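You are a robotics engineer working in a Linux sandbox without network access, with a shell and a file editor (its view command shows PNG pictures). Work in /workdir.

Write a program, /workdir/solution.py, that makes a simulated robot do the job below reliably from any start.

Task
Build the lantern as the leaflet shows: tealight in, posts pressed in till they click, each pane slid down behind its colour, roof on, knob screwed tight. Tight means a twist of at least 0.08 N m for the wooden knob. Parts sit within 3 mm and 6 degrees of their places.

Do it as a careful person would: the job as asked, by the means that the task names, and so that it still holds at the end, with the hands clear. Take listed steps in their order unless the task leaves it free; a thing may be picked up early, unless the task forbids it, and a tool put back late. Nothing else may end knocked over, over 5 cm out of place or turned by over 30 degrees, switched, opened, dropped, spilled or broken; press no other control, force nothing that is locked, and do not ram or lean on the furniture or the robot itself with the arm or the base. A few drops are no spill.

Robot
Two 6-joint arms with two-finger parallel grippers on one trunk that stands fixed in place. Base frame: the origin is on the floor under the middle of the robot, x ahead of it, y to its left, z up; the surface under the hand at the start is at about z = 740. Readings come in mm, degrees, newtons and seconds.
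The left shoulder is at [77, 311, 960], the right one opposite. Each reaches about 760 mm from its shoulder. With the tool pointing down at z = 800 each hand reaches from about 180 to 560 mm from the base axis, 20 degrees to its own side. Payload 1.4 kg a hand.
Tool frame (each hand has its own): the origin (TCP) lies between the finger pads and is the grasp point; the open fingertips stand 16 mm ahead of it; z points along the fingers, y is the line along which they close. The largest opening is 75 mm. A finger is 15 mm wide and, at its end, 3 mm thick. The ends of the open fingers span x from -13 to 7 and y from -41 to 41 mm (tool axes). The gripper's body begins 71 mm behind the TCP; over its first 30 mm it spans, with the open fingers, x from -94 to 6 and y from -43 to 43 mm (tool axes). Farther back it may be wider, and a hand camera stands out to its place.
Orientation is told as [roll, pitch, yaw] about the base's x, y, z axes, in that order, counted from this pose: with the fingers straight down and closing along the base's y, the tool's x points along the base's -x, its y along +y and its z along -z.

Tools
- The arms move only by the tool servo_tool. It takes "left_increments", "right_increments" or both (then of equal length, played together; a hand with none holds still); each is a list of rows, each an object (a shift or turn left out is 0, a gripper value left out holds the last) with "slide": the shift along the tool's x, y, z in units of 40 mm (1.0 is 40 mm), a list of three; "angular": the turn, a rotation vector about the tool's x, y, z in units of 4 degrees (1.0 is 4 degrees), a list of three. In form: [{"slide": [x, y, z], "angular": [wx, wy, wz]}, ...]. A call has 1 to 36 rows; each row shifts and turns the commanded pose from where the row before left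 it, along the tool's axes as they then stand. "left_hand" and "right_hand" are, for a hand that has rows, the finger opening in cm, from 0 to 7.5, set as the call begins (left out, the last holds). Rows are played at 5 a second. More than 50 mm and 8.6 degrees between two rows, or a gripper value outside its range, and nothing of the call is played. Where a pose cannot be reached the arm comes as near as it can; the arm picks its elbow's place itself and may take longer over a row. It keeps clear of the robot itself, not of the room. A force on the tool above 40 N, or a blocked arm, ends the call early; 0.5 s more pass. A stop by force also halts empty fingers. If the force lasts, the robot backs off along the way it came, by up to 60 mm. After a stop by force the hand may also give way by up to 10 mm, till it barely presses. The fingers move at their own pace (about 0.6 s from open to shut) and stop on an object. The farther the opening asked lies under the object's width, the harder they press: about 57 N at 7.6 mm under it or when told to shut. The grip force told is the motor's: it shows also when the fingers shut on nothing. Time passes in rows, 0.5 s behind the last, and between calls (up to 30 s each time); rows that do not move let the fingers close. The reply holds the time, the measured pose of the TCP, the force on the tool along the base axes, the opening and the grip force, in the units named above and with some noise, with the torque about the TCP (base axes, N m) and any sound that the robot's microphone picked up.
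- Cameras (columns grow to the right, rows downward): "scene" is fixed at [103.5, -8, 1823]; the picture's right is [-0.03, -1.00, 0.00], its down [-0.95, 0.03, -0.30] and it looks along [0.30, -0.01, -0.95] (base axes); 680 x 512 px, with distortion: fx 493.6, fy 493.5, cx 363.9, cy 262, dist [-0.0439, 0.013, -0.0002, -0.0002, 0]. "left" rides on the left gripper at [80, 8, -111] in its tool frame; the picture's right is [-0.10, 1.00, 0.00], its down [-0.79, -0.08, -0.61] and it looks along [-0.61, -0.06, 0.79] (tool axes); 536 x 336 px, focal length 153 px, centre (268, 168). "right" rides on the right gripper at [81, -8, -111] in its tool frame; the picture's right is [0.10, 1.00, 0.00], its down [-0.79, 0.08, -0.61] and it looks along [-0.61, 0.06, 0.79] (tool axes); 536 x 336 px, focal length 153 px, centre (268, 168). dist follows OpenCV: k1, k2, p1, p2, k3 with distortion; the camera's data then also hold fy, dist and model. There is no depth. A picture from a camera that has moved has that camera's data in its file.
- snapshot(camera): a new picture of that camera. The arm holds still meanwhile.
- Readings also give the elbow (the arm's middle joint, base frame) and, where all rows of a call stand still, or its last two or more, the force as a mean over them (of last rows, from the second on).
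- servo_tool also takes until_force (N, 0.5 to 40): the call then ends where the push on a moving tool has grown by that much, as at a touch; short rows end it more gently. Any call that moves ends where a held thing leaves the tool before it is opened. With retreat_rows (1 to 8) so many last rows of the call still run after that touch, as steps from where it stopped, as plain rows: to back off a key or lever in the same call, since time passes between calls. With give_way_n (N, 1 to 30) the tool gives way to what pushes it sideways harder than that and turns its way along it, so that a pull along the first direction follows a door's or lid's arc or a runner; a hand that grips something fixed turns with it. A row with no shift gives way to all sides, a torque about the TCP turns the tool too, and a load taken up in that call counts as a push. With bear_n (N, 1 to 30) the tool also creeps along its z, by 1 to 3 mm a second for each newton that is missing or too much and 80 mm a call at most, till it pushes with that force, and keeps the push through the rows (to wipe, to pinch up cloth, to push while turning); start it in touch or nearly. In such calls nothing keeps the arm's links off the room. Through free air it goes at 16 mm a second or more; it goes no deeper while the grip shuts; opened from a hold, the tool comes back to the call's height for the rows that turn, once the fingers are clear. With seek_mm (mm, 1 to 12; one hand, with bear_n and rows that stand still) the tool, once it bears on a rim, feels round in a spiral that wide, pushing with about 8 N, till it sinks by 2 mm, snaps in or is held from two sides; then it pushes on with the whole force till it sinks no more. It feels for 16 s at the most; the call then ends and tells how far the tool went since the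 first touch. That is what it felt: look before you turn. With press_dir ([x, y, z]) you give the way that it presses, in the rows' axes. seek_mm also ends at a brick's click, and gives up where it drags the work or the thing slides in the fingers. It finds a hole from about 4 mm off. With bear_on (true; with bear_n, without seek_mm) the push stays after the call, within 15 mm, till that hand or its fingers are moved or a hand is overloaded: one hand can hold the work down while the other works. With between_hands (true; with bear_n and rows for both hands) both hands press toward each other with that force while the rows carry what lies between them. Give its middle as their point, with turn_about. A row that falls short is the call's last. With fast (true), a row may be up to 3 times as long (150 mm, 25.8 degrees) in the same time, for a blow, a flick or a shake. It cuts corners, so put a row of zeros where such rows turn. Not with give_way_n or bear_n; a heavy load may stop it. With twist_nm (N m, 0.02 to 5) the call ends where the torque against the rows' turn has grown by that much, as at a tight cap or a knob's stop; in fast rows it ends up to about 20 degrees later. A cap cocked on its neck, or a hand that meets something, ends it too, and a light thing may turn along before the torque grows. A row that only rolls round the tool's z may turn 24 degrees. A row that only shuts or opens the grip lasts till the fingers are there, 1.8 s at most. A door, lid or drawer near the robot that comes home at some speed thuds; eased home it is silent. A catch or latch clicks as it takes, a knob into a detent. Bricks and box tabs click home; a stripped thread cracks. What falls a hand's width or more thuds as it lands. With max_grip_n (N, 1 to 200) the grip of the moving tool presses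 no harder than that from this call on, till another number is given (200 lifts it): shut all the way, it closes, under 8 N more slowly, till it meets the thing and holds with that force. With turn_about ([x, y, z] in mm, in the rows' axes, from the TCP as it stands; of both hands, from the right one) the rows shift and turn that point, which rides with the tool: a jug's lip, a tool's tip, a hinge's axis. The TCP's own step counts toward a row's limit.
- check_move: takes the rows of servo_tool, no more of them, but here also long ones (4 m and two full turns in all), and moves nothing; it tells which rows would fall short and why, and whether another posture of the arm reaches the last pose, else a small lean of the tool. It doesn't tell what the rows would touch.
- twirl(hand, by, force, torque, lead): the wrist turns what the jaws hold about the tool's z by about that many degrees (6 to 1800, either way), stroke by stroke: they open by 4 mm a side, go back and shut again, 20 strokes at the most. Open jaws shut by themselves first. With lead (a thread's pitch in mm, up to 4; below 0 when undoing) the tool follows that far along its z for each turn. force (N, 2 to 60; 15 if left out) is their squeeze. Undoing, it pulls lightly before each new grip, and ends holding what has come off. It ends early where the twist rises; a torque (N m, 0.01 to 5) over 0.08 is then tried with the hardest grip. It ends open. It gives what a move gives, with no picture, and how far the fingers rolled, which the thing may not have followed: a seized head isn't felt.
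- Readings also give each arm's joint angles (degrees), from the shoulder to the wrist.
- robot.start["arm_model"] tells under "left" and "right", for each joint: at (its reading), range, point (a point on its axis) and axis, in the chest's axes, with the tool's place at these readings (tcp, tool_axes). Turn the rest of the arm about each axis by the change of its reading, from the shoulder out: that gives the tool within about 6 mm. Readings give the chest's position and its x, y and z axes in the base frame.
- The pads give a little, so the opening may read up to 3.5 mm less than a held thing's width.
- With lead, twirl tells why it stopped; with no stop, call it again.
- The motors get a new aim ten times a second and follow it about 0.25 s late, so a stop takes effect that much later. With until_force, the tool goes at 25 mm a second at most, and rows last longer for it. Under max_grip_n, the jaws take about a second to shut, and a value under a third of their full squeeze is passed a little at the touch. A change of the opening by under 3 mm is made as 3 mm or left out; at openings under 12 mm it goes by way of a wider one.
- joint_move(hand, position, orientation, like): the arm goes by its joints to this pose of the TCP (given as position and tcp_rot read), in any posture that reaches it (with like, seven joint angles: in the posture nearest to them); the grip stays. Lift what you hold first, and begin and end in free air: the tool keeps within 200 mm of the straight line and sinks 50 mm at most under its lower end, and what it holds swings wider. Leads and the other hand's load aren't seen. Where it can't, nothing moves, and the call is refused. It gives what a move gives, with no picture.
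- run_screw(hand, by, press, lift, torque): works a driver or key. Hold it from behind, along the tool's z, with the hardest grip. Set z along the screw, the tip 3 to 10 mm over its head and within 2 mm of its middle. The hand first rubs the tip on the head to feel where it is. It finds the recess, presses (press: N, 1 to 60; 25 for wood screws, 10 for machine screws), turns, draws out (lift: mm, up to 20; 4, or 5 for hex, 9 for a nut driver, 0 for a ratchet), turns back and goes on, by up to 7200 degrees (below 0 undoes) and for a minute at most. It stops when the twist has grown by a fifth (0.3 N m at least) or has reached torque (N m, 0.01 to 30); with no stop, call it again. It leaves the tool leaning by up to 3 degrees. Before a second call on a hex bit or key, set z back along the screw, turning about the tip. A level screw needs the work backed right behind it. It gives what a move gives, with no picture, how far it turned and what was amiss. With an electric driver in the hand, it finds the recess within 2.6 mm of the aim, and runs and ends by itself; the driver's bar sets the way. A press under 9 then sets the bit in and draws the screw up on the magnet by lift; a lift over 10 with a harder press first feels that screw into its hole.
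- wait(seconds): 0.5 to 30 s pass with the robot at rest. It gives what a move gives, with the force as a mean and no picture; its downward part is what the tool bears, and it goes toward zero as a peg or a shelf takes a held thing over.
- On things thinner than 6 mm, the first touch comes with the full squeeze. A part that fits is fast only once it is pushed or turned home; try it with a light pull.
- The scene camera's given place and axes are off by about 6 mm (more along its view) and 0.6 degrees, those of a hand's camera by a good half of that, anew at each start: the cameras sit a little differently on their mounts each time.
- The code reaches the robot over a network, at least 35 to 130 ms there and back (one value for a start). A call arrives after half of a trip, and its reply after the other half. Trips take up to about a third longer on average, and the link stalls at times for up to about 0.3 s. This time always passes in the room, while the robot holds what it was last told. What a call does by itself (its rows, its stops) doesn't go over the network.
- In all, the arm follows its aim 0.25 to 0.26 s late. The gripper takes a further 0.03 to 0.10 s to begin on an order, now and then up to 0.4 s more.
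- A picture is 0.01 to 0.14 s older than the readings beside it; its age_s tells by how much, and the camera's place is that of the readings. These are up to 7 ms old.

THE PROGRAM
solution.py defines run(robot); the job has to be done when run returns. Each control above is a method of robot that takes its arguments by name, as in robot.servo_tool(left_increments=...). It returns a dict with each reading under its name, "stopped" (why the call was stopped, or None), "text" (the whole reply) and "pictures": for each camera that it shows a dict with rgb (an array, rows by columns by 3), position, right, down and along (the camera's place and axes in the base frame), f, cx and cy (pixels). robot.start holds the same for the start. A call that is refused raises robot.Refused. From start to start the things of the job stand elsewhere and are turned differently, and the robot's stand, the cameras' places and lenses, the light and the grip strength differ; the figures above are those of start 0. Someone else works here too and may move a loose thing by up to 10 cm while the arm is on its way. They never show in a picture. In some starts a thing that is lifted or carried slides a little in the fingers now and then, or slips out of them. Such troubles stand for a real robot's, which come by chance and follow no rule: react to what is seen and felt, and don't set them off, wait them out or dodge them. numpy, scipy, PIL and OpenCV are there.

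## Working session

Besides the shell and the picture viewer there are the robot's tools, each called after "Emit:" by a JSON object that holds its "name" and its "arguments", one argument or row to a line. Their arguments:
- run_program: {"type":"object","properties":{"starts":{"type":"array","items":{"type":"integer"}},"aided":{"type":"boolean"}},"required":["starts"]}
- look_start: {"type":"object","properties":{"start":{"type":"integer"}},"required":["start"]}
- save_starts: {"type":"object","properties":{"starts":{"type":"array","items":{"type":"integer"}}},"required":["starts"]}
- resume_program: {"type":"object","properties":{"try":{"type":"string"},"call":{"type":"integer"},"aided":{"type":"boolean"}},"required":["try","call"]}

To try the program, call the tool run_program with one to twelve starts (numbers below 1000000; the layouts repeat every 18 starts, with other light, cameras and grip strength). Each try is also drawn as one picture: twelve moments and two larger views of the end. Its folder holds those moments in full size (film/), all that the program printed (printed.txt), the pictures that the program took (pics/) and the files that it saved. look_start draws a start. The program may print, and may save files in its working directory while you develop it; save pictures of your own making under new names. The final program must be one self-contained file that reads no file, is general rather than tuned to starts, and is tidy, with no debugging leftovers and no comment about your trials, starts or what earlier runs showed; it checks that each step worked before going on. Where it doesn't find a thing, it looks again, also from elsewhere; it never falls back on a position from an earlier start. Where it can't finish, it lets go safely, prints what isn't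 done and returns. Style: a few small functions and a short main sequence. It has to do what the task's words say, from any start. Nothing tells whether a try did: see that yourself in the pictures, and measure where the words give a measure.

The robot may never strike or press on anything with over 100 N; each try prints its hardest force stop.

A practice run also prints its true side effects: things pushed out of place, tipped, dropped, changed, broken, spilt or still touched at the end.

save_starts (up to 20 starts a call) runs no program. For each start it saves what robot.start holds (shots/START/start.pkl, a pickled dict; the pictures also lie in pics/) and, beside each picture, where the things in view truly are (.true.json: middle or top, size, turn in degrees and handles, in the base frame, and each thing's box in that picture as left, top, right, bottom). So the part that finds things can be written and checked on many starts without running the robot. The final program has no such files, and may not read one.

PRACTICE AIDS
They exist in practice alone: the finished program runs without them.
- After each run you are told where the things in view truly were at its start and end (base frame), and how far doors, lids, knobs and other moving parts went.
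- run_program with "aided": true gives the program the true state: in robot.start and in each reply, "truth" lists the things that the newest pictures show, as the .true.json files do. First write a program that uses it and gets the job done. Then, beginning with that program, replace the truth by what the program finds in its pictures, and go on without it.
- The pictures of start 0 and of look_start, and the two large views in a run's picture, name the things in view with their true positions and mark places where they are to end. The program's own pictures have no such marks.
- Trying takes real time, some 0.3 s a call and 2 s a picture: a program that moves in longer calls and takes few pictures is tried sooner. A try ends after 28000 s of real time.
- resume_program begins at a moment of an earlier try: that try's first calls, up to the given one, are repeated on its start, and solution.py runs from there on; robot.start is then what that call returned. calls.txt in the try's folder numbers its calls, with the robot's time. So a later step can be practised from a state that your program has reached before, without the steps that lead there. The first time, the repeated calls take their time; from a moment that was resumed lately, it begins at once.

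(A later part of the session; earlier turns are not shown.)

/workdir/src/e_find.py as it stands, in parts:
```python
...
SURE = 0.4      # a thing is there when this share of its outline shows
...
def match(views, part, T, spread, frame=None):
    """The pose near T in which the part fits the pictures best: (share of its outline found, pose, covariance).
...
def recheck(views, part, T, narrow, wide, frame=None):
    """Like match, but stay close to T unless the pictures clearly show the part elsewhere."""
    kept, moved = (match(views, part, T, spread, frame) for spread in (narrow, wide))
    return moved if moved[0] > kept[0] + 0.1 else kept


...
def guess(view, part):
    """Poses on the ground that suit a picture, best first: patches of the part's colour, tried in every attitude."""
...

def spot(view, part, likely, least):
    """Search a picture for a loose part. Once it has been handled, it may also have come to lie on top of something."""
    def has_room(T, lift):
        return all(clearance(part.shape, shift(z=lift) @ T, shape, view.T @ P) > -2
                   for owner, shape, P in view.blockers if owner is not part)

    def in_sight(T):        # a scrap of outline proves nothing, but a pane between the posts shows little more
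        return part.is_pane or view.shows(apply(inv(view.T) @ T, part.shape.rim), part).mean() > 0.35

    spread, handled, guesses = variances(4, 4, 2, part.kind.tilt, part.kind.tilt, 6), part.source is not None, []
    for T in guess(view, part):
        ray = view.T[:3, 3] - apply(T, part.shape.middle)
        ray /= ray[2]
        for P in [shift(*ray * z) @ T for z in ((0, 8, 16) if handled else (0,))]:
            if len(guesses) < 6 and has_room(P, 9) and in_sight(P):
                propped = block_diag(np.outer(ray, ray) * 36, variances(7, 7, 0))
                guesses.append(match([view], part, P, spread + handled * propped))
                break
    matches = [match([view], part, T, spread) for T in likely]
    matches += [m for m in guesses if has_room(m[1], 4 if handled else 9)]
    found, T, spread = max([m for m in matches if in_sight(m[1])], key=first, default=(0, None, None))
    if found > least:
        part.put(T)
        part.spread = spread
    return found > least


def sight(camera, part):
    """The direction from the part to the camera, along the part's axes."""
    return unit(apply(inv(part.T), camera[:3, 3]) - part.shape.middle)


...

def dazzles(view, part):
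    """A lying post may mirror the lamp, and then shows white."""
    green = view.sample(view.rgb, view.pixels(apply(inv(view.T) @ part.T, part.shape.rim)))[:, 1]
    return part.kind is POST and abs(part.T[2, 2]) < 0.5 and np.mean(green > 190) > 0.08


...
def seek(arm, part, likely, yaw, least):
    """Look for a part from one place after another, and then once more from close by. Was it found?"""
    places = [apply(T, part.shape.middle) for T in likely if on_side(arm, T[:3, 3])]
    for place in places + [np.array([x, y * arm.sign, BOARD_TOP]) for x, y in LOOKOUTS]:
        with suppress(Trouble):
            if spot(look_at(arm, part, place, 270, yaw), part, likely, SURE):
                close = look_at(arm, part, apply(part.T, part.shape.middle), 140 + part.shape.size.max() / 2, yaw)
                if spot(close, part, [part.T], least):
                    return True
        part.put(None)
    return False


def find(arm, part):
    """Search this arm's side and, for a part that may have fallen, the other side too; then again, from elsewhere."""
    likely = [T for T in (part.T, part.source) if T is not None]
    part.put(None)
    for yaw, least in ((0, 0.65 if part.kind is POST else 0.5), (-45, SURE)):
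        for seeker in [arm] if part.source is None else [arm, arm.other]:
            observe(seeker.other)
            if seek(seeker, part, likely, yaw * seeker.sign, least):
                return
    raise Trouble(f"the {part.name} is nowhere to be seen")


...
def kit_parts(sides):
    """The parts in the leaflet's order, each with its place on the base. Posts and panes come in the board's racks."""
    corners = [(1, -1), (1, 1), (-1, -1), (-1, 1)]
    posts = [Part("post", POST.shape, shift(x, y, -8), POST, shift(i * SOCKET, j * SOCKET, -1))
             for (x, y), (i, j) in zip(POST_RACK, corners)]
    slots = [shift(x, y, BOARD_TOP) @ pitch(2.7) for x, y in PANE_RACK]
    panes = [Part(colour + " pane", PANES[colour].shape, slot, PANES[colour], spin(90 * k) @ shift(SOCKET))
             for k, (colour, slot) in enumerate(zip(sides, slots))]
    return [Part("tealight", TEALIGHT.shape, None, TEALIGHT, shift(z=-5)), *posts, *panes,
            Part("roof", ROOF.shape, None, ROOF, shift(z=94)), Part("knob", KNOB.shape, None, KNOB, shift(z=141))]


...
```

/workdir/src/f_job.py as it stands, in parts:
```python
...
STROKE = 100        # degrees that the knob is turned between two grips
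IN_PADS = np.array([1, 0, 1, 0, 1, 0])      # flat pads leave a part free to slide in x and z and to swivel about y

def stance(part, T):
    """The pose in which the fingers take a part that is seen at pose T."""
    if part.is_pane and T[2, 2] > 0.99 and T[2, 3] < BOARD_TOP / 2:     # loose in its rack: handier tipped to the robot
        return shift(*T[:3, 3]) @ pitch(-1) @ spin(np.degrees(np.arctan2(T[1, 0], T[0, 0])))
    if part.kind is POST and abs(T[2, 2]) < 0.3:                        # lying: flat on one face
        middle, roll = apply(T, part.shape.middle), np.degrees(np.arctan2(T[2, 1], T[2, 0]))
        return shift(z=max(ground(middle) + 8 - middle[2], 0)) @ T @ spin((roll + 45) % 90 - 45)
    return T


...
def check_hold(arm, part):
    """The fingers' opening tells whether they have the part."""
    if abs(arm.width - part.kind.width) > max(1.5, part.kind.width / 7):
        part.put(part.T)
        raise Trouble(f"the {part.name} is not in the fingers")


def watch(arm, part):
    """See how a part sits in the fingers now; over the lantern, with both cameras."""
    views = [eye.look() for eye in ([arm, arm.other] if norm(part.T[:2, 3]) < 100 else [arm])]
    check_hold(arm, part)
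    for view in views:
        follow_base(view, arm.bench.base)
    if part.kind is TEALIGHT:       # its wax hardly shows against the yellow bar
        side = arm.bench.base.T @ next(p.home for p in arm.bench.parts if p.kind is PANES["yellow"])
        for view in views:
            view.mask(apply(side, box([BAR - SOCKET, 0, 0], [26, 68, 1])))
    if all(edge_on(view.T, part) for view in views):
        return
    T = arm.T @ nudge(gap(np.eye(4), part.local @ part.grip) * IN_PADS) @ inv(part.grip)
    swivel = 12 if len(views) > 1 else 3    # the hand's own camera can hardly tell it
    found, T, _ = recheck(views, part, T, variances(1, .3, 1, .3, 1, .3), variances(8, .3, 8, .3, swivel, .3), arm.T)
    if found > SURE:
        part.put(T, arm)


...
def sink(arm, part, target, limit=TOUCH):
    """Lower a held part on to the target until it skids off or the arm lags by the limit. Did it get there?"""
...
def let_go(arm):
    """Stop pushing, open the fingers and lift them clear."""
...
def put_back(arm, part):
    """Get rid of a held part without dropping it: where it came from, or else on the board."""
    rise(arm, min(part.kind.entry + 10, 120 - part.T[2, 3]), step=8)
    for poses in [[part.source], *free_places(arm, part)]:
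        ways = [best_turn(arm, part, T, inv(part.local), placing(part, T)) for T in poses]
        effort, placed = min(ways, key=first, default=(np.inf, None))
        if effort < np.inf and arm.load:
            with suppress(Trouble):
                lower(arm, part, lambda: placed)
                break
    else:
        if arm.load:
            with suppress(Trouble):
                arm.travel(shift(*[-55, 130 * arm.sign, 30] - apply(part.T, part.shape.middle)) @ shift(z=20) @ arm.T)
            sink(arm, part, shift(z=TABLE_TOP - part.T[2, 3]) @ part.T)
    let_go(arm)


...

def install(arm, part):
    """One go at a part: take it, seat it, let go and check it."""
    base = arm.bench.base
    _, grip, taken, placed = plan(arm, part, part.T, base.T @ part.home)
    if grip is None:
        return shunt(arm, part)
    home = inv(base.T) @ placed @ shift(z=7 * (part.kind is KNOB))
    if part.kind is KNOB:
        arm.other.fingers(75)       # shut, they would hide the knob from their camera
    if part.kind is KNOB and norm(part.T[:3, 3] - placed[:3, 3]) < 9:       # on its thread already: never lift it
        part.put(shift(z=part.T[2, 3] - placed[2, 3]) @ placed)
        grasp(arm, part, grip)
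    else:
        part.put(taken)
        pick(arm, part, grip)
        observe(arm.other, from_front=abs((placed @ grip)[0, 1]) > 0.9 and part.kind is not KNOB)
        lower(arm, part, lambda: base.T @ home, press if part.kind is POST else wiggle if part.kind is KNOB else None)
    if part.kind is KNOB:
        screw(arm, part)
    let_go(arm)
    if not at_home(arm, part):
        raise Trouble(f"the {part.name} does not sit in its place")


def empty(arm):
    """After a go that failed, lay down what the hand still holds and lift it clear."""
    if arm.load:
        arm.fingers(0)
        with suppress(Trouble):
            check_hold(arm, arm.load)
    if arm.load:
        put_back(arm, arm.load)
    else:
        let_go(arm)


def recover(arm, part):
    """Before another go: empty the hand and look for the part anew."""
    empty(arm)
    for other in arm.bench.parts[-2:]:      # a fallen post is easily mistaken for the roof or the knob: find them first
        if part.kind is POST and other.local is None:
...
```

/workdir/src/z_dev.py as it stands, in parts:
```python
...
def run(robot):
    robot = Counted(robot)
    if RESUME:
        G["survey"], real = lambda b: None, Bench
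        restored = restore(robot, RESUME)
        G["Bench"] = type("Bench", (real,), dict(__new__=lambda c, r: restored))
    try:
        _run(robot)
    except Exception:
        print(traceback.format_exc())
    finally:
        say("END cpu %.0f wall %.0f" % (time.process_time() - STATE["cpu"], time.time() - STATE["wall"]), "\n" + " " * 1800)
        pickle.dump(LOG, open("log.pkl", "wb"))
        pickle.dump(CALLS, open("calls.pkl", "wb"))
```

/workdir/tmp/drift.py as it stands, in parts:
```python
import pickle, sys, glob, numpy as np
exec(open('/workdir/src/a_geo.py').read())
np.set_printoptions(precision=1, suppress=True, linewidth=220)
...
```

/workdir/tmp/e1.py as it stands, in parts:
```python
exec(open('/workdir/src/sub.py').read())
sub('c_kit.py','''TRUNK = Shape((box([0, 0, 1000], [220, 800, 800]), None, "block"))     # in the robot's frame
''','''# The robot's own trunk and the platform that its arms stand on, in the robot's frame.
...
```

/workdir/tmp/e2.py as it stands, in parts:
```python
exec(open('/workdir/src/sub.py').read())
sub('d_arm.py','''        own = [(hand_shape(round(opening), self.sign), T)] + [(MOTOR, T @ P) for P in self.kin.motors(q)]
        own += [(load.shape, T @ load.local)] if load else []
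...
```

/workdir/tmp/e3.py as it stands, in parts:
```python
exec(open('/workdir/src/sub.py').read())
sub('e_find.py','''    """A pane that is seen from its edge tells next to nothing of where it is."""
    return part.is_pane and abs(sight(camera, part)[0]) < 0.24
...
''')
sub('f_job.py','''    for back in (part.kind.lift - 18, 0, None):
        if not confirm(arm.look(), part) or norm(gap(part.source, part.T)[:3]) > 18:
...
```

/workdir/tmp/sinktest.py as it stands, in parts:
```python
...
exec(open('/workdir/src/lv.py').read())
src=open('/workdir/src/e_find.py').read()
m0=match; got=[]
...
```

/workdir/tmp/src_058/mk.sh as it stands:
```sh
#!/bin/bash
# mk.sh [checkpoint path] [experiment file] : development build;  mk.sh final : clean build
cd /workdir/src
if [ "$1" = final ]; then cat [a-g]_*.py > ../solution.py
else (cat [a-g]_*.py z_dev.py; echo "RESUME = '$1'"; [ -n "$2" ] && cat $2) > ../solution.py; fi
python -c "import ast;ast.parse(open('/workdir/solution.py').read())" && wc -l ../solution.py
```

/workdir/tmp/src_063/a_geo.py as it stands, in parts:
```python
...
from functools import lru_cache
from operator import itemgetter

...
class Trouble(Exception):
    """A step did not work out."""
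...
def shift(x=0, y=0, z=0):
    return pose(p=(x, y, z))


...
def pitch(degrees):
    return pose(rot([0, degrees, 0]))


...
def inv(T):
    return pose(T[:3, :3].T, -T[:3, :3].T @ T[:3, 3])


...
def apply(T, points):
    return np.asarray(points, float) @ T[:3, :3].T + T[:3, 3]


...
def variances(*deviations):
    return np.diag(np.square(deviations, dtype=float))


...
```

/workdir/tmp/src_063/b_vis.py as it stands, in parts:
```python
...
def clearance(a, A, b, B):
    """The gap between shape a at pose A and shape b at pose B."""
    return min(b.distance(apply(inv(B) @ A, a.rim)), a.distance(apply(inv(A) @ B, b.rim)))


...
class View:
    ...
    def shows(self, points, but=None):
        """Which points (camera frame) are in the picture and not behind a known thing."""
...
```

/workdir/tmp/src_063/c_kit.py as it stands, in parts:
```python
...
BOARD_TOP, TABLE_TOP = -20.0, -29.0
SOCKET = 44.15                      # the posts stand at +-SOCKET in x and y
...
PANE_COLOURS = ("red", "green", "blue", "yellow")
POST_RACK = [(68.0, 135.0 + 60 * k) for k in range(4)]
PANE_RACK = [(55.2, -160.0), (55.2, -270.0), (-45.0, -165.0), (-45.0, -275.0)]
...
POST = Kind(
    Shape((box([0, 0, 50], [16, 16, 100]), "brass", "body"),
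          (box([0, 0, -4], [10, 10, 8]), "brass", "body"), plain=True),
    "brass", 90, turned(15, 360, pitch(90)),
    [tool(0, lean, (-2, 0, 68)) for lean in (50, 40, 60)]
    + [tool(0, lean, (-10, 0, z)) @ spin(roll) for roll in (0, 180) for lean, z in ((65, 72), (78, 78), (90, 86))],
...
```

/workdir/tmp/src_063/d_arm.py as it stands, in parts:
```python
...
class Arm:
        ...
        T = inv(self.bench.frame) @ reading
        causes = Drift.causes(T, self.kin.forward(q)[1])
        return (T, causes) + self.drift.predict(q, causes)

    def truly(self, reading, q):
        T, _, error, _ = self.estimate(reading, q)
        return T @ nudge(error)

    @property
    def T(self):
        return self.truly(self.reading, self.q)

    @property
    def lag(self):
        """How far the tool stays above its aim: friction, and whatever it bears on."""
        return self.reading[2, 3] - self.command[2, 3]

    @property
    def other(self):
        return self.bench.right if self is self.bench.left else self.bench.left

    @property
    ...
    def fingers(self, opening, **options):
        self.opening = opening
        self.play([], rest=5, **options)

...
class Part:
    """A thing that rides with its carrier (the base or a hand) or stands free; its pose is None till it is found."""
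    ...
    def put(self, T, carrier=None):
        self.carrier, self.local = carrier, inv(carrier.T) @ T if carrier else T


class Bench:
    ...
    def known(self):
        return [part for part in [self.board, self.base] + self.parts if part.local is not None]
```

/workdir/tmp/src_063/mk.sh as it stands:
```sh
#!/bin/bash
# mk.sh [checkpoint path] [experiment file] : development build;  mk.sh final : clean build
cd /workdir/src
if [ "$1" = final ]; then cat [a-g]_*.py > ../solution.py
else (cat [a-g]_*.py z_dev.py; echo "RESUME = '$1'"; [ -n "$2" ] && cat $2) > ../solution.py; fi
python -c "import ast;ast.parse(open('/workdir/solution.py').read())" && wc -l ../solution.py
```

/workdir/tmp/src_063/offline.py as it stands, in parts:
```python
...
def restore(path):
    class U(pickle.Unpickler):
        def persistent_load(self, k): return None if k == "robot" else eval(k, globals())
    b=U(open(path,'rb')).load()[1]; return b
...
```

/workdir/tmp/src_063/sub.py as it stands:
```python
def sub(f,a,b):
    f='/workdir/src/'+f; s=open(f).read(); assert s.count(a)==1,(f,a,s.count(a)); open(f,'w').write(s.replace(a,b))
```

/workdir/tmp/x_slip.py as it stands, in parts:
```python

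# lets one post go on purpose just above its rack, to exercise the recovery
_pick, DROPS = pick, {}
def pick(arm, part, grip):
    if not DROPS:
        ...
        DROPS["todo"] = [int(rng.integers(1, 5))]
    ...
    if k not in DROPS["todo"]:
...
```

```bash
cd /workdir; cat > tmp/ed.py <<'EOF'
exec(open('/workdir/src/sub.py').read())
s=open('/workdir/src/e_find.py').read()
a,b=s.index('def spot(view, part, likely, least):'),s.index('def sight(camera, part):')
s=s[:a]+'''def has_room(view, part, T, lift, space=-2):
    """Lifted a little from pose T, does the part keep this much space to all other things?"""
    return all(clearance(part.shape, shift(z=lift) @ T, shape, view.T @ P) > space
               for owner, shape, P in view.blockers if owner is not part)


def in_sight(view, part, T):
    """A scrap of outline proves nothing, though a pane between the posts shows little more."""
    return part.is_pane or view.shows(apply(inv(view.T) @ T, part.shape.rim), part).mean() > 0.35


def suppose(view, part, T, spread):
    """The poses and spreads to try for a guess. A part that has been handled may lie on a thing or lean against it."""
    ray, middle = view.T[:3, 3] - apply(T, part.shape.middle), shift(*part.shape.middle)
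    ray /= ray[2]
    for P in [shift(*ray * z) @ T for z in ((0, 8, 16) if part.handled else (0,))]:
        if has_room(view, part, P, 9) and in_sight(view, part, P):
            if not part.handled or has_room(view, part, P, 15, 12):
                return [(P, spread)]
            leaning = [shift(*ray * 10) @ P @ middle @ pitch(a) @ inv(middle) for a in (-20, 20) if part.kind is POST]
            return [(Q, spread + block_diag(np.outer(ray, ray) * 36, variances(7, 7, 0))) for Q in [P, *leaning]]
    return []


def spot(view, part, likely, least):
    """Search a picture for a loose part, at its likely poses and wherever its colour shows."""
    spread = variances(4, 4, 2, part.kind.tilt, part.kind.tilt, 6)
    guesses = islice(filter(None, (suppose(view, part, T, spread) for T in guess(view, part))), 6)
    matches = [match([view], part, *start) for starts in guesses for start in starts]
    matches = [m for m in matches if has_room(view, part, m[1], 4 if part.handled else 9)]
    matches = [match([view], part, T, spread) for T in likely] + matches
    found, T, spread = max([m for m in matches if in_sight(view, part, m[1])], key=first, default=(0, None, None))
    if found > least:
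        part.put(T)
        part.spread = spread
    return found > least


'''+s[b:]
open('/workdir/src/e_find.py','w').write(s)
sub('a_geo.py','from operator import itemgetter','from itertools import islice\nfrom operator import itemgetter')
sub('e_find.py','for seeker in [arm] if part.source is None else [arm, arm.other]:','for seeker in [arm, arm.other] if part.handled else [arm]:')
sub('d_arm.py','''    @property
    def is_pane(self):''','''    @property
    def handled(self):
        return self.source is not None

    @property
    def is_pane(self):''')
sub('e_find.py','''def dazzles(view, part):''','''def lying_post(part, T):
    return part.kind is POST and abs(T[2, 2]) < 0.5


def dazzles(view, part):''')
sub('e_find.py','return part.kind is POST and abs(part.T[2, 2]) < 0.5 and np.mean(green > 190) > 0.08','return lying_post(part, part.T) and np.mean(green > 190) > 0.08')
sub('f_job.py','''    if part.kind is POST and abs(T[2, 2]) < 0.3:                        # lying: flat on one face''','''    if lying_post(part, T):                                             # flat on one face''')
sub('e_find.py','''    corners = [(1, -1), (1, 1), (-1, -1), (-1, 1)]
    posts = [Part("post", POST.shape, shift(x, y, -8), POST, shift(i * SOCKET, j * SOCKET, -1))
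             for (x, y), (i, j) in zip(POST_RACK, corners)]
''','''    posts = [Part("post", POST.shape, shift(x, y, -8), POST, home) for (x, y), home in zip(POST_RACK, SOCKETS)]
''')
sub('c_kit.py','''POST_RACK = [''','''SOCKETS = [shift(i * SOCKET, j * SOCKET, -1) for i in (1, -1) for j in (-1, 1)]
POST_RACK = [''')
sub('f_job.py','''    found, T, _ = recheck(views, part, T, variances(1, .3, 1, .3, 1, .3), variances(8, .3, 8, .3, swivel, .3), arm.T)
    if found > SURE:
        part.put(T, arm)
''','''    narrow = variances(1, .3, 1, .3, 1, .3)
    found, T, _ = recheck(views, part, T, narrow, variances(8, .3, 8, .3, swivel, .3), arm.T)
    if found > SURE:
        part.put(T, arm)
    if len(views) > 1 and lying_post(part, part.source):        # as it lay, its ends may have been mixed up
        if match(views, part, part.T @ FLIP, narrow, arm.T)[0] > max(found + 0.025, SURE):
            part.local, part.grip, part.source = part.local @ FLIP, FLIP @ part.grip, part.source @ FLIP
            raise Trouble("the post is upside down")
''')
sub('f_job.py','''IN_PADS = ''','''FLIP = shift(z=100) @ pitch(180)            # turns a post end for end
IN_PADS = ''')
sub('f_job.py','''            sink(arm, part, shift(z=TABLE_TOP - part.T[2, 3]) @ part.T)
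''','''            with suppress(Trouble):
                sink(arm, part, shift(z=TABLE_TOP - part.T[2, 3]) @ part.T)
''')
sub('f_job.py','''def install(arm, part):
    """One go at a part: take it, seat it, let go and check it."""
    base = arm.bench.base
''','''def free_socket(bench, post):
    """The posts are all alike: whichever comes next takes the farthest socket that no other one blocks."""
    def space(socket):
        return min(clearance(POST.shape, bench.base.T @ socket, POST.shape, T) for T in others) if others else 1

    others = [p.T for p in bench.known() if p.kind is POST and p is not post]
    return max(SOCKETS, key=lambda socket: min(space(socket), 1))


def install(arm, part):
    """One go at a part: take it, seat it, let go and check it."""
    base = arm.bench.base
    if part.kind is POST:
        part.home = free_socket(arm.bench, part)
''')
sub('f_job.py','''    def space(socket):
        return min(clearance(POST.shape, bench.base.T @ socket, POST.shape, T) for T in others) if others else 1

    others = [p.T for p in bench.known() if p.kind is POST and p is not post]
    return max(SOCKETS, key=lambda socket: min(space(socket), 1))
''','''    others = [inv(bench.base.T) @ p.T for p in bench.known() if p.kind is POST and p is not post]
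    return max(SOCKETS, key=lambda S: all(clearance(POST.shape, S, POST.shape, T) > 1 for T in others))
''')
sub('f_job.py','''    """After a go that failed, lay down what the hand still holds and lift it clear."""
    if arm.load:
        arm.fingers(0)
        with suppress(Trouble):
            check_hold(arm, arm.load)
    if arm.load:
        put_back(arm, arm.load)
    else:
        let_go(arm)


def recover(arm, part):
    """Before another go: empty the hand and look for the part anew."""
    empty(arm)
''','''    """After a go that failed, lift the hand clear. If it still holds a part, lay that down first and return it."""
    if arm.load:
        arm.fingers(0)
        with suppress(Trouble):
            check_hold(arm, arm.load)
    if held := arm.load:
        put_back(arm, held)
    else:
        let_go(arm)
    return held


def recover(arm, part):
    """Before another go: empty the hand and look for the part anew."""
    if empty(arm) and part.kind is POST:    # it stays as it was laid down, and the hand knows best which end is which
        return
''')
EOF
python tmp/ed.py; cd src; awk 'length>120' [a-g]_*.py; ./mk.sh "" ../tmp/x_slip.py; cd ..; python - <<'EOF'
import sys; sys.argv=['x']
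exec(open('/workdir/src/offline.py').read())
for cp,k in (('064_start110/cp_240',1),('064_start110/cp_122',2),('064_start110/cp_64',1),('064_start113/cp_180',4),('064_start113/cp_140',3)):
    b=restore('/workdir/runs/%s.pkl'%cp); print(cp,free_socket(b,b.parts[k])[:3,3])
print(FLIP@FLIP)
EOF
timeout 200 python tmp/respost.py - 064_start112 063_start104
```

```text
1630 ../solution.py
064_start110/cp_240 [ 44.1 -44.1  -1. ]
064_start110/cp_122 [ 44.1 -44.1  -1. ]
064_start110/cp_64 [ 44.1 -44.1  -1. ]
064_start113/cp_180 [-44.1  44.1  -1. ]
064_start113/cp_140 [-44.1 -44.1  -1. ]
[[ 1.  0. -0.  0.]
 [ 0.  1.  0.  0.]
 [ 0.  0.  1.  0.]
 [ 0.  0.  0.  1.]]
far   n 27 good 9 near 2 false 13 none 3
close n 17 good 7 near 0 false 0 none 10
close not good: []
```

```bash
cd /workdir; sed -i 's/        print(traceback.format_exc())/        print("ENOUGH" if "enough" in traceback.format_exc()[-30:] else traceback.format_exc())/' src/z_dev.py; cd src; ./mk.sh "" ../tmp/x_slip.py
```

```text
1630 ../solution.py
```

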